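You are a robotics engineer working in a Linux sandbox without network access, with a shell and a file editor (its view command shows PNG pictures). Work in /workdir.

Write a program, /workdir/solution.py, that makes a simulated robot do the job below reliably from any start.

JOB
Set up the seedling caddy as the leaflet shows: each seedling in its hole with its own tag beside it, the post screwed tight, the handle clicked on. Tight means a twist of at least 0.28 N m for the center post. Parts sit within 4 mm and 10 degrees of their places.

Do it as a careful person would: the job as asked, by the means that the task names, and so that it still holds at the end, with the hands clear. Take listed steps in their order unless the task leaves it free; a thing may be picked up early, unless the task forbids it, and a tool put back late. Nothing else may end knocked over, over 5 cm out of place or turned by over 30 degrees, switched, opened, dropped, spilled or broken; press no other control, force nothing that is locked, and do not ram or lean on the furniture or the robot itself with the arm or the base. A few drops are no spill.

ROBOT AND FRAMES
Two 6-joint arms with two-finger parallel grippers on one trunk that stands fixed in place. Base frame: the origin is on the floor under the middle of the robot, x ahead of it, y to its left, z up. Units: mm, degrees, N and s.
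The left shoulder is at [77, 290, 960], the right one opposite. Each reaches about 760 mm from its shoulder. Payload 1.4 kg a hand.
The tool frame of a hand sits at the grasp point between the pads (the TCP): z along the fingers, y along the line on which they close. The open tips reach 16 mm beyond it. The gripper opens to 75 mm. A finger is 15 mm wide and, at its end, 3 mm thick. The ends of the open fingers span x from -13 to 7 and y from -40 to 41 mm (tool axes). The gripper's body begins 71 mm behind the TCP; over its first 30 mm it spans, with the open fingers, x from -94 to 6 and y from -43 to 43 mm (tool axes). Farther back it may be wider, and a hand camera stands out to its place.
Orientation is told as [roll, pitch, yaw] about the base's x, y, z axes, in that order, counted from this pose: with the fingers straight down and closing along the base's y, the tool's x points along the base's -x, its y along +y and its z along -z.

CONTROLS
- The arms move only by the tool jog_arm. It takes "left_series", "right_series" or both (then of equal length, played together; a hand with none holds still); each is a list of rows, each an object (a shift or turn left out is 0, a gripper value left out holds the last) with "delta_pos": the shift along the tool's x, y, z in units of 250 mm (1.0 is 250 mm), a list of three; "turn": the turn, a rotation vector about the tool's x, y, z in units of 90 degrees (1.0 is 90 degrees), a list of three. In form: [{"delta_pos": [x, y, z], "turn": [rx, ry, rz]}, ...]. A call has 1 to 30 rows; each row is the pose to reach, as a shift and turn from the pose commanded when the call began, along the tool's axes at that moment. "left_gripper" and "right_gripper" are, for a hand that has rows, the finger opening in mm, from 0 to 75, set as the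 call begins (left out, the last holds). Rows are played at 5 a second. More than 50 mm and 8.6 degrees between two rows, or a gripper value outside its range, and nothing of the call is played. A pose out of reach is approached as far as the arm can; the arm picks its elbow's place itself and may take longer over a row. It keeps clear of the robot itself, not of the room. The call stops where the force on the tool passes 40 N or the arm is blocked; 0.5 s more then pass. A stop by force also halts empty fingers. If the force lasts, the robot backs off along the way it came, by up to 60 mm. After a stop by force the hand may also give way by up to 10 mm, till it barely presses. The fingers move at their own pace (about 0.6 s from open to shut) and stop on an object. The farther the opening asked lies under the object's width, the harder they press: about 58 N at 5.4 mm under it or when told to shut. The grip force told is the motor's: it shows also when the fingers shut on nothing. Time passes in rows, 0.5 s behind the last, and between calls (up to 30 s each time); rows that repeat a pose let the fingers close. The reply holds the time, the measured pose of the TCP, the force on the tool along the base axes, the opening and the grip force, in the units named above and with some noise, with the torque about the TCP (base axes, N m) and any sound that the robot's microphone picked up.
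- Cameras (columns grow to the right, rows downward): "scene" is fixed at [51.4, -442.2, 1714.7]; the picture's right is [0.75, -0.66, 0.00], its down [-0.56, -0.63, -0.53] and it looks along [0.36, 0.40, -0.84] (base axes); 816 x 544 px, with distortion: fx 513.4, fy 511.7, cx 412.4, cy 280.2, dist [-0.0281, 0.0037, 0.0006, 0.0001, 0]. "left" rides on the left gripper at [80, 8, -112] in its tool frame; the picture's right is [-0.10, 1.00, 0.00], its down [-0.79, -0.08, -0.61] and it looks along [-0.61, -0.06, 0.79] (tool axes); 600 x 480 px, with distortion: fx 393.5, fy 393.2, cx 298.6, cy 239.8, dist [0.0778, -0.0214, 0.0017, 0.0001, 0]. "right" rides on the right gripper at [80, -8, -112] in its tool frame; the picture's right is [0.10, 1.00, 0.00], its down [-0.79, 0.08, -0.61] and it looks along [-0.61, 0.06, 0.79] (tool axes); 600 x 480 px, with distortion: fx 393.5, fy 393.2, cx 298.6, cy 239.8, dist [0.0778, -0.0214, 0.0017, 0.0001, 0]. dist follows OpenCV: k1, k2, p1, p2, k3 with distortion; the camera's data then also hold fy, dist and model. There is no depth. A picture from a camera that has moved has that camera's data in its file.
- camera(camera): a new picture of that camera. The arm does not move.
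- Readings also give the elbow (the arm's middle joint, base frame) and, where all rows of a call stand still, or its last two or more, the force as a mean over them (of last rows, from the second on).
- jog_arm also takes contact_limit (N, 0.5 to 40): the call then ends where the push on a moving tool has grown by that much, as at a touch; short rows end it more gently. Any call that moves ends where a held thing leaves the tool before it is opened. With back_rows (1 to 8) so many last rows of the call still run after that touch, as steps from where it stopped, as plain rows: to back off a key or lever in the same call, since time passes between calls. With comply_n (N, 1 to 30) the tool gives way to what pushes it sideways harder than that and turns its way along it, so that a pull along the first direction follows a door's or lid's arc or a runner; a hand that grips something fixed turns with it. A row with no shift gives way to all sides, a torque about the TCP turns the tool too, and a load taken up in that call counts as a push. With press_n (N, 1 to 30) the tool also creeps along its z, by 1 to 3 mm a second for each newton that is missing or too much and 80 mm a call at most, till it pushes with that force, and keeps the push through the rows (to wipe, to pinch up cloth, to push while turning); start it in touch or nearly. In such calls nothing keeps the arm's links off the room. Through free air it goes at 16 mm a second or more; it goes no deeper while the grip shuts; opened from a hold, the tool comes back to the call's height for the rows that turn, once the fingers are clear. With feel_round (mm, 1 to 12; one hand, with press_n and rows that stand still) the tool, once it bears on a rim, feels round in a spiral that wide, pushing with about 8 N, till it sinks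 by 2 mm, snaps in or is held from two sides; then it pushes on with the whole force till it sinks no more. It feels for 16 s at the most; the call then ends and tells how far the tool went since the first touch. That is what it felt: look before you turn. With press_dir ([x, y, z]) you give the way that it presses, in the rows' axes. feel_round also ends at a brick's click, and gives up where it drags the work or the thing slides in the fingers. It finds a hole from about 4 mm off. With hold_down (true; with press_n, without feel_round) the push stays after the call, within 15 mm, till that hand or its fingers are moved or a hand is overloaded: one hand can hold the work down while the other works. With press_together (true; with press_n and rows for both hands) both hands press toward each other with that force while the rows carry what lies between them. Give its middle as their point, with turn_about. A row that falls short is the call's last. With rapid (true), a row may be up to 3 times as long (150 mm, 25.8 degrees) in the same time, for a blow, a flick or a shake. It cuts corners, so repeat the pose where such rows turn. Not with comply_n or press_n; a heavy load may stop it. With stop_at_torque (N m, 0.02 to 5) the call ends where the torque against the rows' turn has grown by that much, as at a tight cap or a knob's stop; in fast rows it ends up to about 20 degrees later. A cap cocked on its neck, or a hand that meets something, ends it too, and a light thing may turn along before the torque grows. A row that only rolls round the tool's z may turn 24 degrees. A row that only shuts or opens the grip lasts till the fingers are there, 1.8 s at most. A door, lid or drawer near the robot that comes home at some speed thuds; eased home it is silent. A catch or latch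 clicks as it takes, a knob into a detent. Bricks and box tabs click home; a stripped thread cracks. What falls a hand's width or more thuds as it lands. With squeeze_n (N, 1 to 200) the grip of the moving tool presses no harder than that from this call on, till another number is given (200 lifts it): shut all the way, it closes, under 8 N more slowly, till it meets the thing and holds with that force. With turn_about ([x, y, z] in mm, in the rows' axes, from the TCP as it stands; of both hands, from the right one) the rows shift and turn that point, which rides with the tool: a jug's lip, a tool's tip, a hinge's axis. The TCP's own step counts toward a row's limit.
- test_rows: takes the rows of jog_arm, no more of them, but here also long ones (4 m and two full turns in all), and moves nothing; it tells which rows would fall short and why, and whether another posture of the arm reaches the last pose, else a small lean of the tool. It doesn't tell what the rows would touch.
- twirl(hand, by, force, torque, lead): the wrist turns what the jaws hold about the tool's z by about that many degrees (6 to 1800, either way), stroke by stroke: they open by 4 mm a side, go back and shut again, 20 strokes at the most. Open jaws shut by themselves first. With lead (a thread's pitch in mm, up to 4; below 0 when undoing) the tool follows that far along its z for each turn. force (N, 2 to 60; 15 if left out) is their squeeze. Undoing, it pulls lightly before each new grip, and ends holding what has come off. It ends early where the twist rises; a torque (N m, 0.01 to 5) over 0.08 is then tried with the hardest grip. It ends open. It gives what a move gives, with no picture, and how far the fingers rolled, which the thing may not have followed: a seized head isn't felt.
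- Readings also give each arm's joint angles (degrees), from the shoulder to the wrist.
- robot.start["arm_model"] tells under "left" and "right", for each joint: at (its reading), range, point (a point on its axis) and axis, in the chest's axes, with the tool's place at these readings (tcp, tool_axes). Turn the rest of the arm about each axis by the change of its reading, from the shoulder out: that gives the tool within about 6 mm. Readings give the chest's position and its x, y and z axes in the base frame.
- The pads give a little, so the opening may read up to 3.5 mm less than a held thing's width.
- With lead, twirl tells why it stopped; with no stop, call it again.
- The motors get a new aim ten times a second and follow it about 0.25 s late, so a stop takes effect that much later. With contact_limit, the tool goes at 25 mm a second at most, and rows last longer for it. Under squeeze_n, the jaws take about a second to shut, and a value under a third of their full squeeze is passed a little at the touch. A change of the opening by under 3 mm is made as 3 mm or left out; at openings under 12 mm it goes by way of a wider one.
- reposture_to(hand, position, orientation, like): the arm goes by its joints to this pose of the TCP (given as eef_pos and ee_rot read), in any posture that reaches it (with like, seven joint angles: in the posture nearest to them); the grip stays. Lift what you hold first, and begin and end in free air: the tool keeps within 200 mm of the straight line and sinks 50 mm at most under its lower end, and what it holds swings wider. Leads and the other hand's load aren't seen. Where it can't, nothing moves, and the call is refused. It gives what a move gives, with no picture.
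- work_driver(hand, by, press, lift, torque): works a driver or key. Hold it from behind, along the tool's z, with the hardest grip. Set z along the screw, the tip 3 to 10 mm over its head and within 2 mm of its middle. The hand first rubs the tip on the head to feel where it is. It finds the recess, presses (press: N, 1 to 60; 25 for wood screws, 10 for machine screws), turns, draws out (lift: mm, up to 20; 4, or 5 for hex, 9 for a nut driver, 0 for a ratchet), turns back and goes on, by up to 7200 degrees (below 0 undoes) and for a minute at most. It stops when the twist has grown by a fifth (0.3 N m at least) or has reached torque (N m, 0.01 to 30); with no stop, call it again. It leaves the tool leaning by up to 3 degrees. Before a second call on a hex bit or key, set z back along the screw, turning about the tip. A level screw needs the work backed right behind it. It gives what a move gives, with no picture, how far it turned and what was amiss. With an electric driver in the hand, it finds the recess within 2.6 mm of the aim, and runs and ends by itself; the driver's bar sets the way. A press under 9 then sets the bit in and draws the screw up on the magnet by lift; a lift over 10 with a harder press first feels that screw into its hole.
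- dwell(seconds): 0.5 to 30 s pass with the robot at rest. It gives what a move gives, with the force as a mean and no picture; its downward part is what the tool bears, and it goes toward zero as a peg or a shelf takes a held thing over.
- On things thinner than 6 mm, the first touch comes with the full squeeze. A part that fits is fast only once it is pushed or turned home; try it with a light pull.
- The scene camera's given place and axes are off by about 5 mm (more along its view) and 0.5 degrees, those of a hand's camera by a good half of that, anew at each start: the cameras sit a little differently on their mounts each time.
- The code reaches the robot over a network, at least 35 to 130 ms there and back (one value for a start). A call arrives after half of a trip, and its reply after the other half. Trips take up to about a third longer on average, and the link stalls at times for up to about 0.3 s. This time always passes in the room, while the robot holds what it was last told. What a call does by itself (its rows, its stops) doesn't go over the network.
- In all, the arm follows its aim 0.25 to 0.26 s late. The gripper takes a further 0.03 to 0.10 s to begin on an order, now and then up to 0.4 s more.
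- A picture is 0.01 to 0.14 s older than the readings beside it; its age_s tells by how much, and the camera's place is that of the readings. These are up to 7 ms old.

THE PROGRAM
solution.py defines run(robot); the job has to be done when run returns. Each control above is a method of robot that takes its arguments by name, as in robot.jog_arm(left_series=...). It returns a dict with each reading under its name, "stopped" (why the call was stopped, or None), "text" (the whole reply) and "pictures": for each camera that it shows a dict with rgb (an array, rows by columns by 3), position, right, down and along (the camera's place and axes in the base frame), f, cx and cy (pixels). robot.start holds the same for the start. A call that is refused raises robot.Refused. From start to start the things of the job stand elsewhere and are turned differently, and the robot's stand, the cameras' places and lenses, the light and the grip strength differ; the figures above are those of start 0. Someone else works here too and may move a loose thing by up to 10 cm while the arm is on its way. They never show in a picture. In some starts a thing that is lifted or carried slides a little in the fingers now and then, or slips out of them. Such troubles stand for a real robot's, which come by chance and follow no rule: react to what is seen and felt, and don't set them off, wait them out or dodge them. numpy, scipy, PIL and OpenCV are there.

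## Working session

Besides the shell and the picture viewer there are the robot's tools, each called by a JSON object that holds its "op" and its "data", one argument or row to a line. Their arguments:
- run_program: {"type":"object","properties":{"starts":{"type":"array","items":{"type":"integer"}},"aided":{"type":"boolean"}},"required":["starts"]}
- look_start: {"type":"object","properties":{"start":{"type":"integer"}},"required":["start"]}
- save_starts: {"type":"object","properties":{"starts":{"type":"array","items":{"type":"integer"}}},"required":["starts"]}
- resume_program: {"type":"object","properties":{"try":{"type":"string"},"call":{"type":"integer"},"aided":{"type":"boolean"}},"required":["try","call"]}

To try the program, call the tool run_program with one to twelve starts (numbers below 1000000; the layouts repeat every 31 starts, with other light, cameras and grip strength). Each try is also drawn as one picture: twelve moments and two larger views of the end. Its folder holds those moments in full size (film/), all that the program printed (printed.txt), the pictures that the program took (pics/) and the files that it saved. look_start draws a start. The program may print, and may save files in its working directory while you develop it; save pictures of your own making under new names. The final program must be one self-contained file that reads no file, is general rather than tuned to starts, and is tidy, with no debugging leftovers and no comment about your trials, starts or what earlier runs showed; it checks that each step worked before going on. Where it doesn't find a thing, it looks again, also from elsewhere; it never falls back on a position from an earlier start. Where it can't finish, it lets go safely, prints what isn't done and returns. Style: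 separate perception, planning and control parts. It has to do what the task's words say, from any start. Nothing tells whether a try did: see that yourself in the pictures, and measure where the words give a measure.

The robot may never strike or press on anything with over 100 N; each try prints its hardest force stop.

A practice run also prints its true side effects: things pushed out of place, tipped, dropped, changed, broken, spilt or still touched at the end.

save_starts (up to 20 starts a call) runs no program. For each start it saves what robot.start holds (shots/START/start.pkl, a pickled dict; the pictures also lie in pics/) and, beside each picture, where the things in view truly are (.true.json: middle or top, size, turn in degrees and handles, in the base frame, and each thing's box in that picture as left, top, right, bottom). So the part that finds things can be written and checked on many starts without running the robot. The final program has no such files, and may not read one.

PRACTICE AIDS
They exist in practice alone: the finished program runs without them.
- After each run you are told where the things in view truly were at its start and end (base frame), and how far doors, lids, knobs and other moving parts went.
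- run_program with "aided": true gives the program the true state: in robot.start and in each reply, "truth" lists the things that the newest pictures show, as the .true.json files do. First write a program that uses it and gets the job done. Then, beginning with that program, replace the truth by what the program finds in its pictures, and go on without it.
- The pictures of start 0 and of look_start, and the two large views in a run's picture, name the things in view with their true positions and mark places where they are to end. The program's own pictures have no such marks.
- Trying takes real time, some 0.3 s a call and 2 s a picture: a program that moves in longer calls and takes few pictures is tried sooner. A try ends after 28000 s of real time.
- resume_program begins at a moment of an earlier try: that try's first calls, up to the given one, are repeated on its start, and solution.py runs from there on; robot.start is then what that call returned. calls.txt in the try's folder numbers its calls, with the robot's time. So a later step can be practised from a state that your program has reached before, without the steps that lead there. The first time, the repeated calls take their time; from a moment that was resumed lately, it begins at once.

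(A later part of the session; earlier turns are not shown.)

```bash
cd /workdir/dev; cat src/47_world*
```

```text
STOCK = {TRAY: 1, PLATE: 1, POST: 1, HANDLE: 1, CUP: 6, TAG: 6}
PUSHED = spread_of((5, 5, 2), (3, 3, 5))
SHOVED = spread_of((5, 5, 0.2), (0.05, 0.05, 3))
GRIPPED = spread_of((1.3, 0.5, 1.3), (1.5, 2.5, 1.5))
SLIDE, PIVOT = 7.0, 15.0
PINCH, PAD_GIVE = 8 * Z, 0.8


@dataclass(eq=False)
class Thing:
    """A part of the caddy.

    While it is held, in_tool is its pose in the hand. Gripped is that pose as the grip or a slide left it, and sighted
    as the hand's own camera last showed it.
    """
    shape: Shape
    frame: np.ndarray
    spread: np.ndarray
    votes: np.ndarray = field(default_factory=lambda: np.zeros(3))
    last_seen: int = 0
    doubted: bool = False
    settled: bool = False
    in_tool: np.ndarray = None
    gripped: np.ndarray = None
    sighted: np.ndarray = None

    @property
    def kind(self):
        return KINDS[self.votes.argmax()] if self.votes.max() > 2 * np.sort(self.votes)[1] + 0.15 else None

    @property
    def name(self):
        return f"{self.kind} {self.shape.name}" if self.kind else self.shape.name

    @property
    def middle(self):
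        return carry(self.frame, self.shape.centre)

    @property
    def tilt(self):
        return angle_between(self.frame[:3, 2], Z)

    @property
    def rest(self):
        return min(self.shape.rests, key=lambda rest: abs(rest.tilt - self.tilt))

    @property
    def held(self):
        return self.in_tool is not None

    @property
    def is_landmark(self):
        return self.shape in Calibration.LANDMARKS and not self.held


class World:
    """What the pictures have shown so far."""

    def __init__(self):
        self.calibration = Calibration()
        self.things = []
        self.covered = False
        self.bystander, self.bystander_solids = None, []
        self.pictures = 0
        self.finger_fits = {1: 0, -1: 0}
        self.landmark_fits = {1: 0, -1: 0}

    def all(self, shape):
        return [thing for thing in self.things if thing.shape is shape]

    def one(self, shape):
        return next(iter(self.all(shape)), None)

    def lacks(self, shape):
        return sum(not thing.doubted for thing in self.all(shape)) < STOCK[shape]

    def just_saw(self, thing):
        """Whether the last picture showed the thing, or the caddy on which it has its place."""
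        return self.pictures in (thing.last_seen, thing.settled and self.base.last_seen)

    @property
    def base(self):
        """The thing by which the caddy is seen: the tray, or the plate once that covers it."""
        return self.one(PLATE if self.covered else TRAY)

    @property
    def bench(self):
        """The bench's frame: level, where the tray stood at first."""
        frame = self.calibration.landmark(BENCH)
        return pose((*frame[:2, 3], BOARD_TOP), rot(Z, wrapped(heading(frame[:3, 0]), 180)))

    @property
    def caddy(self):
        """The frame of the berths, which is the tray's."""
        frame = self.base.frame @ pose(-PLATE_SEAT * self.covered * Z)
        return frame @ pose(axes=rot(Z, 180 * (frame[0, 0] < 0)))

    def over_caddy(self, points):
        return np.all(np.abs(carry(inverse(self.caddy), points)[..., :2]) < (98, 122), -1)

    def anchor(self, thing):
        """The landmark with which a thing moves."""
        if self.covered and self.over_caddy(thing.middle):
            return PLATE
        return thing.shape if thing.is_landmark else BENCH

    def riders(self):
        return [thing for thing in self.things if self.anchor(thing) is self.base.shape and not thing.held]

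    def solids(self, without=()):
        placed = [(solid, thing.frame) for thing in self.things if thing not in without for solid in thing.shape.solids]
        if self.base:
            bench = self.bench
            placed += [(solid, bench) for solid in BENCH.solids]
        return placed + [(solid, np.eye(4)) for solid in TRUNK.solids] + self.bystander_solids

    def stand_by(self, stance):
        """Notes an arm that stands still over the bench while the other one moves and looks; None if there is none."""
        self.bystander, self.bystander_solids = stance, []
        if stance:
            self.bystander_solids = arm_solids(stance.side, stance.read, self.calibration.tool(stance), stance.opening)

    def supports(self, shape):
        """Places all over the bench at which a thing could lie."""
        spacing = max(4.0, shape.radius / 14)
        x, y = grid(np.arange(-280, 230, spacing), np.arange(-620, 560, spacing))
        heights = np.where((np.abs(x + 20) < 175) & (np.abs(y) < 430), 0, TABLE_TOP - BOARD_TOP)
        places = carry(self.bench, np.column_stack([x, y, heights]))
        places[self.over_caddy(places), 2] = BOARD_TOP + (PLATE_SEAT if self.covered else TRAY_FLOOR)
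        if shape is CUP:
            holes = carry(self.caddy, [(*at, 0) for at in LEAFLET])
            places[length((places[:, None] - holes)[..., :2]).min(1) < 12, 2] = BOARD_TOP + TRAY_FLOOR
        return places

    def put(self, thing, frame, spread):
        """Notes that a thing should now rest at this pose. It is doubted till a picture bears that out."""
        thing.frame, thing.spread, thing.in_tool, thing.doubted, thing.settled = frame, spread, None, True, False
        if thing.is_landmark:
            self.calibration.place_landmark(thing.shape, frame, spread)
            if BENCH not in self.calibration.origins:
                self.calibration.copy_landmark(TRAY, BENCH)

    def cover(self):
        """Notes that the plate lies level on the tray."""
        plate, self.covered = self.one(PLATE), True
        height = self.one(TRAY).frame[2, 3] + PLATE_SEAT
        plate.frame = pose((*plate.frame[:2, 3], height), rot(Z, heading(plate.frame[:3, 0])))
        self.calibration.place_landmark(PLATE, plate.frame, spread_of((1, 1, 0.2), (0.05, 0.05, 0.3)))

    def touch_caddy(self, shift):
        """Allows for the caddy having slid by about so much."""
        self.calibration.loosen(self.base.shape, spread_of((shift, shift, 0.05), (0.02, 0.02, shift / 2)))

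    def move_caddy(self, change):
        for thing in self.riders():
            thing.frame = change @ thing.frame
        self.calibration.place_landmark(self.base.shape, self.base.frame, SHOVED)


class Observer:
    """Takes one picture into the world: follows what is known, doubts what has gone, searches for what is missing."""

    def __init__(self, world, view, stance):
        self.world, self.calibration, self.view, self.stance = world, world.calibration, view, stance
        self.holder = world.bystander or stance
        self.surprised = False

    def observe(self):
        world, side = self.world, self.stance.side
        world.pictures += 1
        self.calibration.arrive(self.stance)
        self.view.frame = self.calibration.camera(self.stance)
        self.carry_along()
        if world.finger_fits[side] < 3 and self.stance.opening > 70:
            self.fit_fingers()
        self.view.hide_fingers(self.calibration.tool(self.stance), self.stance.opening)
        if world.base:
            self.follow_caddy()
        else:
            x, y = grid(np.arange(300, 700, 14), np.arange(-250, 400, 14))
            self.search(TRAY, np.column_stack([x, y, np.full(len(x), BOARD_TOP)]))
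        loose = [shape for shape in STOCK if shape is not TRAY and not (shape is PLATE and world.covered)]
        for shape in loose:
            for thing in world.all(shape):
                self.follow(thing)
        for shape in loose:
            if world.lacks(shape) and world.landmark_fits[side] >= 2:
                self.search(shape, world.supports(shape))

    def carry_along(self):
        for thing in self.world.things:
            if thing.held:
                thing.frame = self.calibration.tool(self.holder) @ thing.in_tool
        self.world.stand_by(self.world.bystander)

    def fit_fingers(self):
        landmark = functools.partial(self.calibration.tool, self.stance)
        fit = fit_edges(self.view, lambda tool: finger_edges(self.view, tool, self.stance.opening),
                        *self.calibration.expect(self.view, self.stance, landmark), None, 30)
        if fit.quality > 0.6:
            self.calibration.absorb(self.view, self.stance, landmark, fit)
            self.world.finger_fits[self.stance.side] += 1

    def matcher(self, thing=None):
        """A matcher that is blind to the leaflet and to the other things, but for the caddy's base."""
        world = self.world
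        others = [other for other in world.things
                  if other is not thing and not other.doubted and not (other.is_landmark and world.covered)]
        covers = [carry(other.frame, solid.corners) for other in others for solid in other.shape.solids]
        if world.base:
            covers.append(carry(world.bench, LEAFLET_FACE))
        return Matcher(self.view, covers)

    def vagueness(self, thing):
        """The spread that the calibration leaves in where a resting thing shows."""
        anchor, landmark = self.world.anchor(thing), self.calibration.landmark
        if anchor not in self.calibration.origins:
            return self.calibration.expect(self.view, self.stance, lambda states: thing.frame)[1]
        on_anchor = inverse(landmark(anchor)) @ thing.frame
        return self.calibration.expect(self.view, self.stance, lambda states: landmark(anchor, states) @ on_anchor)[1]

    def measure(self, thing, disturbed=False):
        """Fits a thing's edges where it should be, or farther around if it may have been disturbed."""
        if thing.held:
            return self.measure_held(thing, disturbed)
        spread, starts = self.vagueness(thing) + (not thing.is_landmark) * thing.spread, [None]
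        spread += disturbed * (SHOVED if thing is self.world.base else PUSHED)
        if disturbed and thing is not self.world.base:
            starts.append(self.matcher(thing).climb(thing.rest.patches, thing.frame, spread)[0])
        return self.best_fit(thing, thing.frame, spread, starts)

    def measure_held(self, thing, disturbed):
        """A held thing can slide up or down and pivot between the pads, and a cup is squeezed oval."""
        holder, shape, from_aside = self.holder, thing.shape, self.holder is not self.stance
        tool, gripped = self.calibration.tool(holder), thing.sighted if from_aside else thing.gripped
        spread, starts, squash = GRIPPED.copy(), [None], np.eye(4)
        if disturbed:
            ways = np.array([[*tool[2, :3] * (SLIDE, 0, SLIDE), 0, 0, 0], [0, 0, 0, 0, PIVOT, 0]])
            spread += ways.T @ ways
            starts = [tool @ nudged(pose(PINCH), steps @ ways) @ pose(-PINCH) @ gripped
                      for steps in np.column_stack(grid([-1, 0], np.linspace(-2, 2, 7)))]
        if shape.yields:
            across, along = gripped[1, :3], np.cross(gripped[1, :3], Z)
            dent = 1 - (holder.opening + PAD_GIVE) / shape.width
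            squash[:3, :3] += dent * (np.outer(along, along) / 4 - np.outer(across, across))
        lever = np.eye(6)
        lever[:3, 3:] = np.radians(np.cross(np.eye(3), gripped[:3, 3] - PINCH)).T
        lever = np.kron(np.eye(2), tool[:3, :3]) @ lever
        spread = lever @ spread @ lever.T
        if from_aside:
            spread += self.calibration.expect(self.view, self.stance,
                                              lambda states: self.calibration.tool(holder, states) @ gripped)[1]
        return self.best_fit(thing, tool @ gripped, spread, starts, squash)

    def best_fit(self, thing, expected, spread, starts, squash=np.eye(4)):
        placed = self.world.solids([thing])
        return max((fit_shape(self.view, thing.shape, placed, expected, spread, start, squash) for start in starts),
                   key=lambda fit: fit.agreed * fit.quality)

    def follow(self, thing):
        """Returns whether the picture speaks against the thing being where it should be."""
        fit = self.measure(thing)
        if fit.quality < (0.8 if thing.held else 0.7) and fit.seen >= (90 if thing.is_landmark else 20):
            wider = self.measure(thing, disturbed=True)
            if wider.holds and wider.agreed > 1.15 * fit.agreed + 3:
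                fit = wider
                if thing.held:
                    thing.gripped = thing.sighted = inverse(self.calibration.tool(self.holder)) @ fit.frame
                elif thing.is_landmark:
                    self.calibration.loosen(thing.shape, SHOVED)
        if fit.holds:
            self.accept(thing, fit)
        gone = fit.seen >= (70 if thing.is_landmark else 25) and fit.quality < 0.45
        if gone and not thing.settled and not thing.doubted:
            thing.doubted = self.surprised = True
        return gone

    def follow_caddy(self):
        """Follows the caddy's base, and searches round its old place if it has gone."""
        world, base = self.world, self.world.base
        if not self.follow(base):
            return
        base.doubted = True
        floor = carry(base.frame, base.shape.corners)[:, 2].min()
        x, y = grid(np.arange(-130, 131, 10), np.arange(-130, 131, 10))
        places = np.column_stack([x, y, 0 * x]) + (*base.frame[:2, 3], floor)
        for frame, _ in Matcher(self.view).search(base.shape, base.rest, places, 2):
            yaw = wrapped(heading(frame[:3, 0]) - heading(base.frame[:3, 0]), 180)
            change = nudged(base.frame, (*(frame - base.frame)[:2, 3], 0, 0, 0, yaw)) @ inverse(base.frame)
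            placed = [(solid, change @ thing.frame) for thing in world.riders() if thing is not base
                      for solid in thing.shape.solids]
            fit = fit_shape(self.view, base.shape, placed, change @ base.frame, SHOVED + self.vagueness(base))
            if fit.quality > 0.7 and fit.agreed > 80:
                world.move_caddy(change)
                self.accept(base, fit)
                return

    def accept(self, thing, fit):
        thing.last_seen, thing.doubted = self.world.pictures, False
        if thing.is_landmark:
            self.recalibrate(thing.shape, fit)
        elif thing.held:
            thing.frame, thing.in_tool = fit.frame, inverse(self.calibration.tool(self.holder)) @ fit.frame
            if self.holder is self.stance:
                thing.sighted = thing.in_tool
        else:
            loose = fit.spread + self.vagueness(thing) + spread_of(1.5, 1.5)
            thing.frame = fit.frame
            thing.spread = np.linalg.inv(np.linalg.inv(loose) + np.linalg.inv(thing.rest.spread))
        if thing.shape.kind_colours:
            thing.votes = thing.votes + kind_votes(self.view, thing.shape, thing.frame, self.world.solids([thing]))

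    def recalibrate(self, shape, fit):
        """Takes a landmark's fit into the calibration. Each thing keeps its pose against its anchor."""
        world, landmark = self.world, self.calibration.landmark
        anchors = [world.anchor(thing) for thing in world.things]
        on_anchors = [inverse(landmark(anchor)) @ thing.frame for thing, anchor in zip(world.things, anchors)]
        self.calibration.absorb(self.view, self.stance, functools.partial(landmark, shape), fit)
        world.landmark_fits[self.stance.side] += fit.agreed > 80
        for thing, anchor, on_anchor in zip(world.things, anchors, on_anchors):
            thing.frame = landmark(anchor) @ on_anchor
        self.carry_along()

    def search(self, shape, places):
        world = self.world
        for rest in shape.rests:
            for frame, score in self.matcher().search(shape, rest, places, STOCK[shape] + 3):
                if score > 0.3 and world.lacks(shape) and self.matcher().score(rest.patches, frame[None])[0] > 0.3:
                    middle = carry(frame, shape.centre)
                    support = places[length((places - middle)[:, :2]).argmin(), 2]
                    laid = shape.resting(rest.tilt, heading(-frame[:3, 2] if rest.tilt else frame[:3, 0]))
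                    self.consider(Thing(shape, shifted(laid, (*middle[:2], support)), rest.spread), frame)

    def consider(self, thing, start):
        """Lets a find join the world if its edges bear it out. It takes the place of a doubted thing."""
        world, shape = self.world, thing.shape
        doubted = [other for other in world.all(shape) if other.doubted and not other.held]
        spread = thing.spread + self.vagueness(thing)
        fit = fit_shape(self.view, shape, world.solids(doubted), thing.frame, spread, start)
        votes = kind_votes(self.view, shape, fit.frame, []) if shape.kind_colours else np.ones(1)
        gaps = {other: length(other.middle - carry(fit.frame, shape.centre)) for other in world.all(shape)}
        twice = any(gap < 25 for other, gap in gaps.items() if other not in doubted)
        if fit.quality < 0.78 or fit.agreed <= max(20, 0.7 * shape.radius) or votes.max() < 0.15 or twice:
            return
        same = [other for other in doubted if gaps[other] < 25]
        akin = [other for other in doubted if other.kind in (None, KINDS[votes.argmax()])]
        if same or len(gaps) == STOCK[shape]:
            if not same + akin:
                return
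            world.things.remove(min(same or akin, key=gaps.get))
        world.things.append(thing)
        world.put(thing, thing.frame, thing.spread)
        self.accept(thing, fit)
```

```bash
cd /workdir/dev; cat src/10_basics.py src/40_perception.py
```

```text
"""Sets up the seedling caddy: plate, seedlings, tags, center post, carry handle.

The file has five parts: the shapes of the things, the arms' kinematics, perception, planning and
control. The job at the end puts them together. Units are mm, degrees, N and s; poses are 4 x 4 matrices.
"""
import collections
import contextlib
import dataclasses
import functools
import itertools
from dataclasses import dataclass, field

import cv2
import numpy as np
from scipy.spatial import ConvexHull
from scipy.spatial.transform import Rotation

X, Y, Z = np.eye(3)


def rot(axis, degrees):
    """Rotation matrix about a unit axis; an array of angles gives a stack of matrices."""
    return turn(np.multiply.outer(degrees, axis))


def turn(vector):
    """Rotation matrix (or stack) for a rotation vector in degrees."""
    vector = np.asarray(vector, float)
    flat = Rotation.from_rotvec(vector.reshape(-1, 3), degrees=True).as_matrix()
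    return flat.reshape(vector.shape[:-1] + (3, 3))


def turn_of(matrix):
    """Rotation vector in degrees of a rotation matrix or pose."""
    flat = Rotation.from_matrix(matrix[..., :3, :3].reshape(-1, 3, 3)).as_rotvec(degrees=True)
    return flat.reshape(matrix.shape[:-2] + (3,))


def pose(place=(0, 0, 0), axes=np.eye(3)):
    place, axes = np.asarray(place, float), np.asarray(axes, float)
    out = np.zeros(np.broadcast_shapes(place.shape[:-1], axes.shape[:-2]) + (4, 4))
    out[..., :3, :3], out[..., :3, 3], out[..., 3, 3] = axes, place, 1
    return out


def inverse(frame):
    back = np.swapaxes(frame[..., :3, :3], -1, -2)
    return pose(-(back @ frame[..., :3, 3:])[..., 0], back)


def carry(frame, points):
    """Points (n x 3, or one) given in a frame, told in the frame's parent."""
    points = np.asarray(points, float)
    if points.ndim == 1:
        return frame[..., :3, :3] @ points + frame[..., :3, 3]
    return points @ np.swapaxes(frame[..., :3, :3], -1, -2) + frame[..., None, :3, 3]


def shifted(frame, shift):
    return pose(shift) @ frame


def nudged(frame, change):
    """The frame shifted by change[:3] and turned about its own origin by change[3:], in parent axes."""
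    change = np.asarray(change, float)
    return pose(frame[..., :3, 3] + change[..., :3], turn(change[..., 3:]) @ frame[..., :3, :3])


def change_between(start, end):
    """The inverse of nudged."""
    turned = end[..., :3, :3] @ np.swapaxes(start[..., :3, :3], -1, -2)
    return np.concatenate([end[..., :3, 3] - start[..., :3, 3], turn_of(turned)], -1)


def length(vectors):
    return np.linalg.norm(vectors, axis=-1)


def unit(vectors):
    return vectors / np.maximum(length(vectors), 1e-12)[..., None]


def angle_between(first, second):
    return np.degrees(np.arccos(np.clip(np.sum(unit(first) * unit(second), -1), -1, 1)))


def heading(vector):
    return np.degrees(np.arctan2(vector[..., 1], vector[..., 0]))


def wrapped(degrees, period=360):
    return (degrees + period / 2) % period - period / 2


def spread_of(shift, angle):
    """Covariance of a pose change from deviations in mm and degrees, one or three of each."""
    return np.diag(np.concatenate([np.broadcast_to(shift, 3), np.broadcast_to(angle, 3)]) ** 2.0)


class Trouble(Exception):
    """A step could not be done."""


# ---------------------------------------------------------------------------------------------------
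# Perception: colours give a thing's rough pose, its edges the exact one
# ---------------------------------------------------------------------------------------------------

RAIL_ROW = 368
EDGE_NOISE, COMMON_NOISE = 0.9, 0.7
EDGE_ON = 0.25  # a thin thing that shows less of its face cannot be measured
THINNING = 0.5  # pixels by which blur eats into a dark, vivid thing


def step_up(values, edge, width=0.08):
    return np.clip(0.5 + (values - edge) / (2 * width), 0, 1)


def colour_share(colour, rgb):
    """How much (0 to 1) pixels look like a colour, whatever the light."""
    if colour == "tag":
        return np.maximum.reduce([colour_share(name, rgb) for name in TAG.kind_colours])
    if colour == "leaf":
        return np.maximum.reduce([colour_share(name, rgb) for name in CUP.kind_colours])
    if colour == "vivid":
        return np.maximum.reduce([colour_share(name, rgb) for name in ("tag", "leaf", "red")])
    red, green, blue = np.moveaxis(np.log(np.maximum(rgb, 0) + 6), -1, 0)
    over_red, over_green = green - red, blue - green
    if colour == "green":
        return step_up(over_red, 0.11, 0.06) * step_up(-over_green, 0.05)
    if colour == "sage":
        return step_up(over_red, 0.11, 0.06) * step_up(-over_green, 0.05) * step_up(over_green, -0.72)
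    if colour == "lime":
        return step_up(over_red, -0.02, 0.04) * step_up(-over_green, 0.72)
    if colour == "yellow":
        return step_up(over_red, -0.55) * step_up(-over_red, 0.02, 0.04) * step_up(-over_green, 0.95, 0.15)
    if colour == "blue":
        return step_up(over_red + over_green, -0.05, 0.3) * step_up(over_green, -0.25) * step_up(-red, -5.1) * step_up(over_red, -0.15)
    if colour == "purple":
        return step_up(-over_red, 0.27) * step_up(over_green, -0.08)
    return step_up(-over_red, 0.72) * step_up(-over_green, -0.1)


def is_edge_of(colour, inner, outer):
    """Whether the colours just inside and just outside suit an edge of a face of this colour."""
    if colour == "pale":
        return (inner[..., 2] > 1.07 * outer[..., 2] + 2) & (colour_share("vivid", inner) < 0.5)
    if colour == "shaded":
        return length(inner - outer) > 0.08 * length(inner) + 3
    if colour == "finger":
        return (outer.sum(-1) > 1.3 * inner.sum(-1)) & (inner.max(-1) < 125)
    if colour == "rim":
        return (inner[..., 1] > 1.07 * outer[..., 1]) & (colour_share("green", inner) > 0.5)
    if colour == "steel":
        return is_edge_of("green", outer, inner)
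    if colour == "green":
        inside, outside = ((side[..., 1] + 6) / (np.maximum(side[..., 0], 0) + 6) for side in (inner, outer))
        return (inside > 1.02) & (inside > 1.12 * outside) & (outside < 1.15)
    inside = colour_share(colour, inner)
    return (inside > 0.45) & (colour_share(colour, outer) < inside - 0.4)


class View:
    """A hand camera's picture without its distortion, and the pose from which it was taken."""

    def __init__(self, picture):
        self.lens = np.array([[picture["f"], 0, picture["cx"]], [0, picture["fy"], picture["cy"]], [0, 0, 1]])
        self.size = np.array(picture["rgb"].shape[1::-1])
        columns, rows = cv2.initUndistortRectifyMap(self.lens, np.array(picture["dist"], float), None, self.lens,
                                                    tuple(self.size), cv2.CV_32FC1)
        flat = cv2.remap(picture["rgb"].astype(np.float32), columns, rows, cv2.INTER_LANCZOS4,
                         borderMode=cv2.BORDER_REPLICATE)
        self.rgb = cv2.GaussianBlur(flat, (0, 0), 0.7)
        self.free = (columns > 2) & (columns < self.size[0] - 3) & (rows > 2) & (rows < RAIL_ROW)
        self.free[[0, 1, -1]] = self.free[:, [0, 1, -2, -1]] = False
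        self.frame = np.eye(4)
        self.shares = {}

    @property
    def eye(self):
        return self.frame[:3, 3]

    def rays(self, points):
        return (points - self.eye) @ (self.frame[:3, :3] @ self.lens.T)

    def pixels(self, points):
        rays = self.rays(points)
        return np.where(rays[..., 2:] > 10, rays[..., :2] / np.maximum(rays[..., 2:], 10), -1e4)

    def pick(self, image, pixels):
        cells = np.clip(pixels + 0.5, 0, self.size - 1).astype(np.int32)
        return image[cells[..., 1], cells[..., 0]]

    def shows(self, points):
        return self.pick(self.free, self.pixels(points))

    def covered(self, point_sets, margin=0):
        """The pixels within the outlines of convex sets of points."""
        mask = np.zeros(self.free.shape, np.uint8)
        for points in point_sets:
            pixels = self.pixels(points[self.rays(points)[:, 2] > 10])
            if len(pixels) > 2:
                cv2.fillConvexPoly(mask, cv2.convexHull(np.round(pixels * 8).astype(np.int32)), 1, shift=3)
        return cv2.dilate(mask, np.ones((2 * margin + 1,) * 2)) > 0

    def hide_fingers(self, tool, opening):
        self.free &= ~self.covered([carry(tool, corners) for solid in FINGER
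                                    for corners in on_both_fingers(solid.corners, opening)], 3)

    def contrast(self):
        """The log of each pixel's blue against that of its surroundings."""
        blue, free = np.log(np.maximum(self.rgb[..., 2], 0) + 10), self.free.astype(np.float32)
        around = cv2.blur(cv2.blur(blue * free, (51, 51)), (51, 51))
        return blue - around / np.maximum(cv2.blur(cv2.blur(free, (51, 51)), (51, 51)), 1e-3)

    def share(self, colour):
        if colour not in self.shares:
            if colour == "any":
                share = np.ones(self.free.shape)
            elif colour == "pale":
                share = step_up(self.contrast(), 0.02, 0.12) * (1 - self.share("vivid"))
            elif colour == "soil":
                share = step_up(-cv2.medianBlur(self.contrast(), 5), 0.2, 0.12)
                share = np.where(self.share("vivid") > 0.5, 0.4, share)
            else:
                share = colour_share(colour, self.rgb)
            self.shares[colour] = share.astype(np.float32)
        return self.shares[colour]


def blocked(eye, points, placed, beyond=False):
    """Which points lie behind one of the placed solids; with beyond, also those in front of one."""
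    hit = np.zeros(len(points), bool)
    ways, distances = unit(points - eye), length(points - eye)
    for solid, frame in placed:
        near = np.flatnonzero(~hit & (length(np.cross(ways, carry(frame, solid.centre) - eye)) < solid.radius))
        if not near.size:
            continue
        heights = solid.planes[:, :3] @ carry(inverse(frame), eye) + solid.planes[:, 3] + (-0.6 if beyond else 0.3)
        rates = ways[near] @ frame[:3, :3] @ solid.planes[:, :3].T
        crossings = -heights / np.where(np.abs(rates) < 1e-9, 1e-9, rates)
        enters = np.where(rates < 0, crossings, 0).max(1)
        leaves = np.where(rates >= 0, crossings, np.inf).min(1)
        hit[near] = (enters < leaves) & (beyond | (enters < distances[near] - 1))
    return hit


def perpendicular(vectors):
    return unit(np.stack([vectors[..., 1], -vectors[..., 0]], -1))


def outline_of(view, corners, spacing):
    """Points on the outline of a convex solid, and the outline's normals in the picture."""
    pixels = view.pixels(corners)
    if pixels.min() < -3000:
        return np.zeros((0, 3)), np.zeros((0, 2))
    order = cv2.convexHull(pixels.astype(np.float32), returnPoints=False)[:, 0]
    following = np.roll(order, -1)
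    steps = pixels[following] - pixels[order]
    marks = np.concatenate([[0], np.cumsum(length(steps))])
    along = np.arange(spacing / 2, marks[-1], spacing)
    index = np.searchsorted(marks, along) - 1
    shares = ((along - marks[index]) / length(steps[index]))[:, None]
    return corners[order[index]] * (1 - shares) + corners[following[index]] * shares, perpendicular(steps[index])


def creases_of(view, creases, frame, own):
    """Points on the edges of a thing's level faces that it does not hide itself, and their normals."""
    points, ways, up = carry(frame, creases[:, :3]), creases[:, 3:6] @ frame[:3, :3].T, frame[:3, 2]
    toward, pixels = unit(view.eye - points), view.pixels(points)
    normals = perpendicular(view.pixels(points + 0.1 * np.cross(up, ways)) - pixels)
    normals *= np.sign(np.sum(normals * (view.pixels(points + 0.1 * ways) - pixels), 1))[:, None]
    counts = (toward @ up > 0.2) & ((creases[:, 6] == 0) | (np.sum(toward * ways, 1) * creases[:, 6] > 0.03) & (up[2] > 0.6))
    counts &= ~blocked(view.eye, points + 0.3 * up, own)
    return points[counts], normals[counts]


def edges_of(view, shape, frame, placed):
    """The edges of a thing that should be in sight: points, their normals in the picture, and their colours."""
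    own = [(solid, frame) for solid in shape.solids if not solid.soft]
    parts = [(*creases_of(view, creases, frame, own), colour) for colour, creases in shape.creases.items()]
    to_eye = view.eye - carry(frame, shape.centre)
    from_above = angle_between(to_eye, Z) < 60 and length(to_eye) > 175
    slim = shape.thin and abs(frame[:3, 0] @ unit(to_eye)) < 0.6
    for solid in shape.solids:
        shaded = solid.colour == "pale" and frame[2, 2] > 0.6
        if solid.colour and not solid.soft and not (shaded and from_above):
            points, normals = outline_of(view, carry(frame, solid.corners), 2.5 if slim else 4.0)
            alike = [pair for pair in own + placed if pair[0] is not solid and solid.blends_with(pair[0])]
            free = ~blocked(view.eye, points, alike, beyond=True)
            parts.append((points[free], normals[free], "shaded" if shaded else solid.colour))
    points, normals = (np.vstack([part[column] for part in parts]) for column in (0, 1))
    colours = np.repeat([part[2] for part in parts], [len(part[0]) for part in parts])
    pixels = view.pixels(points)
    seen = view.pick(view.free, pixels + normals) & view.pick(view.free, pixels - 2 * normals)
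    seen &= (colours != "pale") | (view.pick(view.share("vivid"), pixels - 2 * normals) < 0.5)
    if shape.thin:
        seen &= abs(frame[:3, 0] @ unit(to_eye)) > EDGE_ON
    seen[seen] = ~blocked(view.eye, points[seen], placed)
    return points[seen], normals[seen], colours[seen]


def finger_edges(view, tool, opening):
    counts = (14, 10, 1, 4, 16)
    runs = [np.linspace(start, end, count + 2)[1:-1] for start, end, count in zip(FINGER_EDGE, FINGER_EDGE[1:], counts)]
    ahead = np.vstack(runs) + 0.01 * np.repeat(np.diff(FINGER_EDGE, axis=0), counts, 0)
    points, ahead = (carry(tool, on_both_fingers(row, opening).reshape(-1, 3)) for row in (np.vstack(runs), ahead))
    normals = perpendicular(view.pixels(ahead) - view.pixels(points)) * np.repeat([-1, 1], sum(counts))[:, None]
    seen = view.shows(points)
    return points[seen], normals[seen], np.full(seen.sum(), "finger")


def nearest_edges(view, pixels, normals, reach, colours):
    """How far along each normal a suitable edge lies, and whether there is one."""
    offsets = np.arange(-np.ceil(reach.max()) - 2.5, np.ceil(reach.max()) + 2.6, 0.5)
    lines = pixels[:, None] + offsets[:, None] * normals[:, None]
    profiles = sum(cv2.remap(view.rgb, (lines + aside * perpendicular(normals)[:, None]).astype(np.float32), None,
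                             cv2.INTER_LINEAR, borderMode=cv2.BORDER_REPLICATE) for aside in (-1.2, 0, 1.2)) / 3
    inner, outer, offsets = profiles[:, 3:-5], profiles[:, 5:-3], offsets[5:-5]
    # The cross product of two colours is blind to shadows.
    by_brightness = np.isin(colours, ("pale", "shaded", "rim", "finger"))[:, None]
    slopes = np.where(by_brightness, length(inner - outer), length(np.cross(inner, outer)) / 25)
    before, here, after = slopes[:, :-2], slopes[:, 1:-1], slopes[:, 2:]
    suitable = (here >= before) & (here > after) & (here > 2.5) & (np.abs(offsets) <= reach[:, None])
    suitable &= view.pick(view.free, lines[:, 5:-5])
    for colour in set(colours):
        peaks = suitable & (colours == colour)[:, None]
        suitable[peaks] = is_edge_of(colour, profiles[:, 1:-9][peaks], profiles[:, 9:-1][peaks])
    merits = suitable * np.sqrt(here) * np.exp(-0.5 * (offsets / (0.8 * reach[:, None] + 0.01)) ** 2)
    best = (np.arange(len(pixels)), merits.argmax(1))
    between = 0.25 * (before - after)[best] / np.minimum((before - 2 * here + after)[best], -1e-6)
    return offsets[best[1]] + np.clip(between, -0.25, 0.25), suitable[best]


@dataclass
class Fit:
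    """A pose from edges, what the picture alone tells of it, and how many edge points were in sight and agreed."""
    frame: np.ndarray
    spread: np.ndarray
    information: np.ndarray
    pull: np.ndarray
    seen: int
    agreed: int

    @property
    def quality(self):
        return self.agreed / max(self.seen, 1)

    @property
    def holds(self):
        return self.agreed >= 16 and self.quality > 0.6 or self.agreed >= 10 and self.quality > 0.85


def fit_edges(view, edges, expected, spread, start, widest):
    """Moves a pose, within its expected spread, till the edges that `edges` gives for it meet those of the picture."""
    frame, stiffness = expected if start is None else start, np.linalg.inv(spread)
    fit = Fit(expected, spread, np.zeros((6, 6)), np.zeros(6), 0, 0)
    for limit in [*np.geomspace(widest, 2, int(2.5 * np.log(widest))), 2]:
        points, normals, colours = edges(frame)
        if len(points) < 8:
            break
        pixels, arms = view.pixels(points), points - frame[:3, 3]
        slopes = np.column_stack([np.sum((view.pixels(points + 0.1 * way) - pixels) * normals, 1) * 10
                                  for way in (X, Y, Z)])
        slopes = np.hstack([slopes, np.radians(np.cross(arms, slopes))])
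        reach = np.clip(3 * np.sqrt(np.einsum("ni,ij,nj->n", slopes, spread, slopes)), 2, limit)
        reach[colours == "rim"] *= limit < 7
        offsets, found = nearest_edges(view, pixels, normals, reach, colours)
        offsets += THINNING * np.isin(colours, ("tag", "red"))
        drift, move, gaps = change_between(expected, frame), np.zeros(6), offsets
        for scale in (limit / 2, limit / 3, max(limit / 5, 0.6)):
            weights = found / (1 + (gaps / scale) ** 2) / max(EDGE_NOISE, scale / 2) ** 2
            # All edges may lie a little too far in or out together, which must not be taken for nearness.
            shares = weights / (weights.sum() + COMMON_NOISE ** -2)
            weighted = (slopes - shares @ slopes) * weights[:, None]
            information, pull = weighted.T @ slopes, weighted.T @ offsets
            move = np.linalg.solve(information + stiffness, pull - stiffness @ drift)
            gaps = offsets - slopes @ move
            gaps -= np.clip(shares @ gaps, -COMMON_NOISE, COMMON_NOISE)
        frame = nudged(frame, move)
        fit = Fit(frame, np.linalg.inv(information + stiffness), information, pull - information @ move, len(points),
                  int(np.sum(found & (np.abs(gaps) < 1.2))))
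    return fit


def fit_shape(view, shape, placed, expected, spread, start=None, squash=np.eye(4)):
    return fit_edges(view, lambda frame: edges_of(view, shape, frame @ squash, placed), expected, spread, start,
                     {TRAY: 50, PLATE: 24}.get(shape, 12))


class Matcher:
    """Scores many poses of a shape by the colours at the places where its patches would show."""

    def __init__(self, view, explained=()):
        self.view, self.maps = view, {}
        self.open = view.free & ~view.covered(explained, 2)

    def votes(self, colour, points):
        if colour not in self.maps:
            self.maps[colour] = cv2.blur((2 * self.view.share(colour) - 1) * self.open, (3, 3))
        return self.view.pick(self.maps[colour], self.view.pixels(points))

    def score(self, patches, frames):
        """From -1 to 1; what is out of sight counts nothing."""
        total, weight = 0.0, 0.0
        for patch in patches:
            points = carry(frames, patch.spots[:, :3])
            normals = patch.spots[:, 3:] @ np.swapaxes(frames[:, :3, :3], 1, 2)
            facing = np.sum(normals * unit(self.view.eye - frames[:, None, :3, 3]), -1)
            areas = np.maximum(facing, 0) + ~patch.spots[:, 3:].any(1)
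            parts = [(patch.sign, points, areas)]
            if patch.rimmed:
                margin = 0.018 * length(self.view.eye - frames[:, None, :3, 3])[..., None]
                parts.append((-1, points + margin * normals, np.maximum(0.35 - np.abs(facing), 0)))
            for sign, places, shares in parts:
                mean = np.sum(self.votes(patch.colour, places) * shares, 1) / np.maximum(shares.sum(1), 0.5)
                total, weight = total + sign * patch.weight * mean, weight + patch.weight
        return total / weight

    def climb(self, patches, frame, spread, rounds=6):
        """The best pose near a first guess, and its score."""
        random, root = np.random.default_rng(1), np.linalg.cholesky(spread)
        for scale in np.geomspace(1, 0.15, rounds):
            changes = np.vstack([np.zeros(6), scale * random.normal(size=(90, 6)) @ root.T])
            scores = self.score(patches, nudged(frame, changes))
            frame = nudged(frame, changes[np.argsort(-scores)[:5]].mean(0))
        return frame, self.score(patches, frame[None])[0]

    def search(self, shape, rest, places, count):
        """The best poses of a shape that rests on one of the places, well apart from each other."""
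        round_from_above = rest.tilt == 0 and shape.period == 0
        yaws = np.zeros(1) if round_from_above else np.arange(0, 360 if rest.tilt else shape.period, 12.0)
        poses = shape.resting(rest.tilt, yaws)
        keys = carry(poses, np.array(rest.key, float))
        places = places[self.votes(rest.key_colour, places + keys[0, 2] * Z) > 0.2]
        if not len(places):
            return []
        poses[:, :2, 3] -= keys[:, :2]
        frames = (pose(places)[:, None] @ poses).reshape(-1, 4, 4)
        sparse = [Patch(p.colour, p.spots[::max(1, len(p.spots) // 60)], p.weight, p.sign, p.rimmed) for p in rest.patches]
        scores = np.concatenate([self.score(sparse, frames[i:i + 2000]) for i in range(0, len(frames), 2000)])
        found, middles = [], carry(frames, shape.centre)
        while len(found) < count and scores.max() > 0.12:
            best = scores.argmax()
            found.append(self.climb(rest.patches, frames[best], spread_of((4, 4, 2), (2, 2, 7))))
            scores[(length(middles - middles[best]) < 0.7 * shape.radius) & (frames[:, :3, 2] @ frames[best, :3, 2] > 0)] = -1
        return found


def kind_votes(view, shape, frame, placed):
    """How much of each kind's colour shows on a tag or a plant."""
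    points = carry(frame, shape.kind_spots)
    points = points[view.shows(points) & ~blocked(view.eye, points, placed)]
    votes = np.array([view.pick(view.share(colour), view.pixels(points)).sum() for colour in shape.kind_colours])
    return votes / len(shape.kind_spots)
```

```bash
cd /workdir/dev; cat src/20_shapes.py
```

```text
# ---------------------------------------------------------------------------------------------------
# Shapes: the things, the bench and the hand, each as convex solids in a frame of its own
# ---------------------------------------------------------------------------------------------------

BOARD_TOP, TABLE_TOP = 750.0, 740.0
TRAY_FLOOR, PLATE_SEAT, STUD_TIP = 4.0, 30.0, 59.5
HUB_TOP, SOCKET_TOP, HOLDER_TOP, HANDLE_TOP = 18.0, 12.0, 18.0, 37.0
POST_GRIP, POST_SHOULDER, POST_TOP = 82.0, 94.0, 106.0
FINGERTIP = 15.0
KINDS = ("mustard", "collard", "kohlrabi")
# The leaflet's view from above: each hole's place on the plate and its seedling, far row first.
LEAFLET = {(43, 80): "mustard", (43, 0): "collard", (43, -80): "kohlrabi",
           (-43, 80): "collard", (-43, 0): "kohlrabi", (-43, -80): "mustard"}
SOCKETS = {(85 * np.sign(x), y): kind for (x, y), kind in LEAFLET.items()}
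TAG_HOLDERS = [(x, y) for x in (-155, -105) for y in (-190, -275, -360)]
FINGERS_DOWN = np.diag([-1.0, 1.0, -1.0])
ASKEW = spread_of((8, 8, 4), 10)


def ring(radius, height, count=32):
    angles = (np.arange(count) + 0.5) * 2 * np.pi / count
    return np.column_stack([radius * np.cos(angles), radius * np.sin(angles), np.full(count, height)])


def lathe(*profile, count=32):
    return np.vstack([ring(radius, height, count) for radius, height in profile])


def rounded(half_x, half_y, radius, height):
    """The corners of a rectangle with rounded corners, anticlockwise."""
    angles = np.radians(np.add.outer([0, 90, 180, 270], np.linspace(0, 90, 6)).ravel())
    centres = np.repeat([[1, 1], [-1, 1], [-1, -1], [1, -1]], 6, 0) * [half_x - radius, half_y - radius]
    return np.column_stack([centres + radius * np.column_stack([np.cos(angles), np.sin(angles)]),
                            np.full(24, height)])


def box(*spans):
    return np.array(list(itertools.product(*spans)), float)


class Solid:
    """A convex piece. With a colour, its outline is looked for in pictures; a soft one is a mere envelope."""

    def __init__(self, corners, colour=None, soft=False):
        self.corners, self.colour, self.soft = corners, colour, soft
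        self.hull = ConvexHull(corners)
        self.planes = np.unique(self.hull.equations.round(4), axis=0)
        self.centre = (corners.min(0) + corners.max(0)) / 2
        self.radius = length(corners - self.centre).max()

    def blends_with(self, other):
        """Whether an outline is lost in front of another solid."""
        return other.colour == self.colour or other.colour == "leaf" and self.colour in ("tag", "green")

    def surface(self, spacing):
        """Evenly strewn points of the surface, each followed by its normal."""
        triangles = self.corners[self.hull.simplices]
        areas = length(np.cross(triangles[:, 1] - triangles[:, 0], triangles[:, 2] - triangles[:, 0])) / 2
        count = max(8, int(areas.sum() / spacing ** 2))
        chosen = np.searchsorted(np.cumsum(areas), (np.arange(count) + 0.5) * areas.sum() / count)
        shares = np.random.default_rng(0).dirichlet(np.ones(3), count)
        return np.hstack([np.einsum("nk,nkd->nd", shares, triangles[chosen]), self.hull.equations[chosen, :3]])

    def skin(self, spacing):
        """Points on the edges and faces, for clearance tests."""
        ends = self.corners[self.hull.simplices[:, [[0, 1], [1, 2], [2, 0]]]].reshape(-1, 2, 3)
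        lines = [np.linspace(a, b, int(length(b - a) / spacing) + 2) for a, b in ends]
        points = np.vstack([self.corners, *lines, self.surface(spacing)[:, :3]])
        first = np.unique(np.floor(points / spacing), axis=0, return_index=True)[1]
        return points[np.sort(first)]


def padded(points, margin):
    return Solid((np.asarray(points)[:, None] + box(*[(-margin, margin)] * 3)).reshape(-1, 3))


def crease(loop, spacing, hole=False, facing=0, at=(0, 0)):
    """Samples on the edge of a level face: point, way out of the face, and when they count.

    With facing 1 they count only where the way out leads toward the camera, with -1 only elsewhere.
    """
    steps = np.roll(loop, -1, 0) - loop
    marks = np.concatenate([[0], np.cumsum(length(steps))])
    along = np.arange(spacing / 2, marks[-1], spacing)
    index = np.searchsorted(marks, along) - 1
    points = loop[index] + unit(steps[index]) * (along - marks[index])[:, None] + (*at, 0)
    return np.column_stack([points, np.cross(unit(steps[index]), -Z if hole else Z), np.full(len(points), facing)])


@dataclass
class Patch:
    """Points with normals at which a colour should show (sign 1) or should not (sign -1)."""
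    colour: str
    spots: np.ndarray
    weight: float = 1.0
    sign: int = 1
    rimmed: bool = False


def level(points):
    return np.hstack([points, np.tile(Z, (len(points), 1))])


def painted(solids, spacing):
    return Patch(solids[0].colour, np.vstack([solid.surface(spacing) for solid in solids]), rimmed=True)


@dataclass
class Rest:
    """A way to lie on a level support, how the thing looks then, a point by which a search begins, and the leeway."""
    tilt: float
    patches: list
    key: tuple
    key_colour: str
    spread: np.ndarray
    steady: bool = True


def hand_axes(azimuth, tilt, roll=0.0):
    """Fingers down, then leaned so that they point toward the azimuth with the camera low."""
    return rot(Z, azimuth) @ rot(Y, -np.asarray(tilt, float)) @ rot(X, roll) @ FINGERS_DOWN


def grips(axes, centre, depth):
    """Tool poses whose fingertips reach so far past a point between the pads."""
    return pose(centre - axes[..., 2] * (FINGERTIP - depth), axes).reshape(-1, 4, 4)


def grid(*ranges):
    return [values.ravel() for values in np.meshgrid(*ranges, indexing="ij")]


@dataclass(eq=False)
class Shape:
    name: str
    solids: list
    rests: list = field(default_factory=list)
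    creases: dict = field(default_factory=dict)
    period: float = 180.0
    grasps: np.ndarray = None
    spare_grasps: tuple = ()
    width: float = 0.0
    gap: float = 8.0
    squeeze: float = 200.0
    yields: bool = False
    leeway: float = 1.2
    astray: tuple = (np.inf, np.inf)
    pecks_per_look: int = 3
    needs_spotter: bool = False
    thin: bool = False
    kind_colours: tuple = ()
    kind_spots: np.ndarray = None

    def __post_init__(self):
        self.corners = np.vstack([solid.corners for solid in self.solids if not solid.soft])
        self.centre = (self.corners.min(0) + self.corners.max(0)) / 2
        self.radius = length(self.corners - self.centre).max()

    @property
    def opening(self):
        return self.width + 2 * self.gap

    def skin(self):
        return np.vstack([solid.skin(min(12.0, self.radius / 7)) for solid in self.solids])

    def resting(self, tilt, yaws):
        """Poses on the plane z = 0 with the middle over the origin."""
        axes = rot(Z, yaws) @ rot(Y, -tilt)
        lowest = (self.corners @ rot(Y, -tilt)[2]).min()
        return pose(-(axes @ self.centre) * (1, 1, 0) - lowest * Z, axes)


def tray_shape():
    """Origin: on the board, under the stud."""
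    pan = Solid(np.vstack([rounded(97, 121, 12, 0), rounded(97.6, 121.5, 12, 25.1)]))
    stud = Solid(lathe((3.8, 25.4), (3.8, STUD_TIP - 1), (3.2, STUD_TIP), count=16), "steel")
    patches = [Patch("green", level(crease(rounded(83, 107, 12, 20), 25)[:, :3])),
               Patch("green", level(crease(rounded(116, 140, 12, 20), 25)[:, :3]), sign=-1)]
    rest = Rest(0, patches, (0, 0, 20), "green", spread_of((40, 40, 0.3), (0.05, 0.05, 8)))
    creases = {"green": crease(rounded(97.85, 121.75, 12, 25.1), 4, facing=-1),
               "rim": crease(rounded(97.4, 121.3, 12, 25.1), 4, facing=1)}
    return Shape("tray", [pan, stud], [rest], creases)


def plate_shape():
    """Origin: the middle of the top face."""
    outline = rounded(98, 122, 12.3, 0)
    solids = [Solid(np.vstack([outline, outline - 4 * Z])), Solid(lathe((12.1, 0), (12.1, HUB_TOP), count=16)),
              Solid(box((-93, 93), (-117, 117), (-11, -4)), soft=True)]
    solids += [Solid(box((-4.6, 4.6), (-9.2, 9.2), (0, SOCKET_TOP)) + (*at, 0)) for at in SOCKETS]
    creases = [crease(outline, 5), crease(ring(12.1, HUB_TOP), 3, facing=1)]
    creases += [crease(ring(22.55, 0, 64), 4, hole=True, at=at) for at in LEAFLET]
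    creases += [crease(rounded(2.05, 6.55, 0.1, SOCKET_TOP), 2.5, hole=True, at=at) for at in SOCKETS]
    around = np.vstack([ring(31, 0, 10) + (*at, 0) for at in LEAFLET])
    within = np.vstack([ring(15, -2, 7) + (*at, 0) for at in LEAFLET])
    patches = [Patch("pale", level(around)), Patch("pale", level(within), sign=-1),
               Patch("pale", level(crease(rounded(91, 115, 12, 0), 35)[:, :3]), 0.4),
               Patch("pale", level(crease(rounded(106, 130, 12, -4), 35)[:, :3]), 0.4, sign=-1)]
    azimuths, tilts = grid(np.arange(0, 360, 10), np.arange(-10, 46, 5))
    heights = 4 + 7 * np.abs(np.sin(np.radians(tilts))) + 7 * np.cos(np.radians(tilts))
    grasps = grips(hand_axes(azimuths, tilts), np.outer(heights, Z), 7)
    rest = Rest(0, patches, (0, 0, 0), "any", spread_of((20, 20, 3), (3, 3, 8)))
    plate = Shape("plate", solids, [rest], {"pale": np.vstack(creases)}, grasps=grasps, width=24.2)
    plate.corners = np.vstack([plate.corners, solids[2].corners])
    return plate


def cup_shape():
    """Origin: the middle of the bottom."""
    body, lip = Solid(lathe((16.9, 0), (23.9, 44)), "pale"), Solid(lathe((25.5, 44), (25.5, 47)), "pale")
    plant = Solid(lathe((4, 47), (22, 72), (18, 88), count=10), "leaf", soft=True)
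    creases = [crease(ring(22.9, 47, 64), 2.5, hole=True), crease(ring(25.75, 47, 64), 4, facing=1)]
    leaves = np.vstack([ring(1, 56, 2), ring(4, 66, 4), ring(10, 74, 6), ring(12, 81, 6)])
    foliage = Patch("leaf", np.hstack([leaves, 0 * leaves]), 0.5)
    soil = Patch("soil", level(np.vstack([ring(18, 45, 12), ring(10, 45, 6)])))
    standing = [soil, foliage, Patch("soil", level(np.vstack([ring(25, 47, 14), ring(29, 44, 14)])), sign=-1),
                Patch("pale", level(ring(24, 47, 16)), 0.5)]
    lying = [painted([body], 8), foliage, Patch("leaf", body.surface(14), 0.3, sign=-1)]
    rests = [Rest(0, standing, (0, 0, 45), "soil", spread_of((8, 8, 0.5), 0.7)), Rest(80, lying, (0, 0, 74), "leaf", ASKEW)]
    grasps = grips(hand_axes(*grid(np.arange(0, 360, 15), np.arange(-10, 121, 5))), 44 * Z, 9)
    return Shape("seedling", [body, lip, plant], rests, {"pale": np.vstack(creases)}, period=0, grasps=grasps, width=50.4, gap=6.0,
                 squeeze=5.0, yields=True, leeway=3.0, pecks_per_look=1, kind_colours=("lime", "sage", "purple"), kind_spots=leaves)


def tag_shape():
    """Origin: the end of the stem; the face looks along x."""
    outline = rounded(19, 11, 4, 0)[:, [2, 0, 1]] + 45 * Z
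    head = Solid(np.vstack([outline - 1.5 * X, outline + 1.5 * X]), "tag")
    stem = Solid(np.vstack([box((-1.5, 1.5), (-3, 3), (0,)), box((-1.5, 1.5), (-6, 6), (7, 35))]), "tag")
    rests = [Rest(tilt, [painted([head, stem], 3.5)], (0, 0, 45), "tag", spread_of((8, 8, 1), (2.5, 2.5, 8)), False) for tilt in (0, 90)]
    grasps = grips(hand_axes(*grid([0, 180], np.arange(-30, 126, 5))), 47 * Z, 9)
    # A tag that lies flat is pinched with the corner of the fingertips that touches the support.
    axes = hand_axes(*grid([0, 180], np.r_[-130:-44:5, 45:131:5]))
    below = np.sign(axes[:, 0, 2:])
    shallow = grips(axes, 47 * Z + 2.5 * below * X - 6.5 * np.tanh(6 * below * axes[:, 0, :1]) * axes[:, :, 0], 0)
    return Shape("tag", [head, stem], rests, grasps=grasps, spare_grasps=(shallow,), width=38.0, gap=6.0, squeeze=25.0, thin=True, needs_spotter=True, astray=(3.3, 6),
                 kind_colours=("yellow", "blue", "purple"), kind_spots=box((0,), (-15, -8, 0, 8, 15), (37, 53)))


def post_shape():
    """Origin: the mouth of the threaded bore."""
    shaft = Solid(lathe((9, 0), (9, 72)), "green")
    head = Solid(lathe((9, 70), (13.2, 74), (13.2, POST_SHOULDER)), "green")
    spigot = Solid(lathe((6, POST_SHOULDER), (6, POST_TOP - 1.2), (4.8, POST_TOP)), "green")
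    solids = [shaft, head, spigot]
    rests = [Rest(tilt, [painted(solids, 6)], (0, 0, 50), "green", ASKEW, tilt > 0) for tilt in (87, 0)]
    axes = hand_axes(*grid(np.arange(0, 360, 15), np.arange(-115, 116, 5)))
    grasps, *spares = (grips(axes, (POST_GRIP + along) * Z, 6) for along in (0, -7, 7))
    return Shape("post", solids, rests, period=0, grasps=grasps, spare_grasps=spares, width=25.5, needs_spotter=True, astray=(7, 7))


def handle_shape():
    """Origin: the mouth of the socket; the bar runs along y."""
    bar = Solid(lathe((6.5, -40), (9, -37), (9, 37), (6.5, 40))[:, [0, 2, 1]] + 28 * Z, "red")
    socket = Solid(lathe((12, 0), (12, 16), (9, 26)), "red")
    rests = [Rest(tilt, [painted([bar, socket], 5)], (0, 0, 28), "red", ASKEW, tilt > 0) for tilt in (104, 0)]
    ends, rounds, leans = grid([90, -90], np.arange(-130, 131, 5), [-20, -10, 0, 10, 20, 30])
    axes = rot(Y, rounds) @ hand_axes(ends, leans)
    grasps, *spares = (grips(axes, np.outer(along * np.sign(ends), Y) + 28 * Z, 3) for along in (24, 32))
    return Shape("handle", [bar, socket], rests, grasps=grasps, spare_grasps=spares, width=18.0, gap=6.0, needs_spotter=True, astray=(9, 9))


def bench_shape():
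    """The board with its tag holders and peg, the table, and room for what else stands there. Origin: the tray's."""
    board = box((-195, 155), (-430, 430), (TABLE_TOP - BOARD_TOP, 0))
    table = box((-400, 600), (-1200, 900), (-200, TABLE_TOP - BOARD_TOP))
    peg = lathe((4, 0), (4, 13), count=8) + (-145, 210, 0)
    holders = [box((-5, 5), (-9.5, 9.5), (0, HOLDER_TOP)) + (*at, 0) for at in TAG_HOLDERS]
    leaflet = np.vstack([box((180, 500), (-350, 185), (-10,)), box((285, 500), (-350, 185), (265,))])
    neighbours = box((20, 600), (-1200, -660), (-10, 220))
    return Shape("bench", [Solid(corners) for corners in (board, table, peg, *holders, leaflet, neighbours)])


TRAY, PLATE, CUP, TAG, POST, HANDLE = (tray_shape(), plate_shape(), cup_shape(), tag_shape(), post_shape(),
                                       handle_shape())
BENCH = bench_shape()
LEAFLET_FACE = np.array([(x, y, z) for x, z in ((190, -10), (295, 260)) for y in (-345, 180)], float)
TRUNK = Shape("trunk", [Solid(box((-200, 170), (-440, 440), (745, 860))),
                        *(Solid(lathe((70, 845), (70, 1000), count=12) + (60, y, 0)) for y in (-300, 300))])

# One finger in the tool's frame, with y counted from its pad.
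FINGER_EDGE = np.array([(6.7, 24.8, -55.2), (6.4, 7.3, -12.7), (6.3, 2.65, 13.9), (6.3, 0, 14.9), (-7, 0, 14.6),
                        (-35.8, 0, -25.1)])
FINGER = [Solid(np.vstack([box((-7, 6.4), (0, 2.7), (FINGERTIP,)), box((-27, 6.4), (0, 7.3), (-12.7,))])),
          Solid(np.vstack([box((-27, 6.4), (0, 7.3), (-12.7,)), box((-60, 6.7), (0, 24.8), (-55.2, -71))])),
          Solid(np.vstack([box((-48, 6.7), (0, 19), (-42,)), box((-94, 6.7), (0, 24.8), (-56, -71))]))]
PALM = [Solid(box((-94, 6), (-43, 43), (-101, -71))), Solid(lathe((40, -200), (40, -101), count=12) - 44 * X),
        Solid(box((0, 70), (-10, 10), (-135, -108)))]
CAMERA_SKIN = np.vstack([ring(21 * np.cos(rise), 21 * np.sin(rise), 9) for rise in np.radians([-70, -35, 0, 35, 70])])
FINGER_SKIN = np.vstack([FINGER[0].corners, FINGER[0].skin(5), FINGER[1].skin(9), FINGER[2].skin(11)])
PALM_SKIN = np.vstack([np.vstack([solid.corners, solid.skin(16)]) for solid in PALM])


def camera_mount(side):
    return pose((80, 8 * side, -111.5), rot(Z, 5.6 * side) @ rot(Y, -37.73) @ rot(Z, 90))


def on_both_fingers(points, opening):
    outer = points + opening / 2 * Y
    return np.stack([outer, outer * (1, -1, 1)])


def hand_skin(side, opening):
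    return np.vstack([*on_both_fingers(FINGER_SKIN, opening), PALM_SKIN, CAMERA_SKIN + camera_mount(side)[:3, 3]])
```

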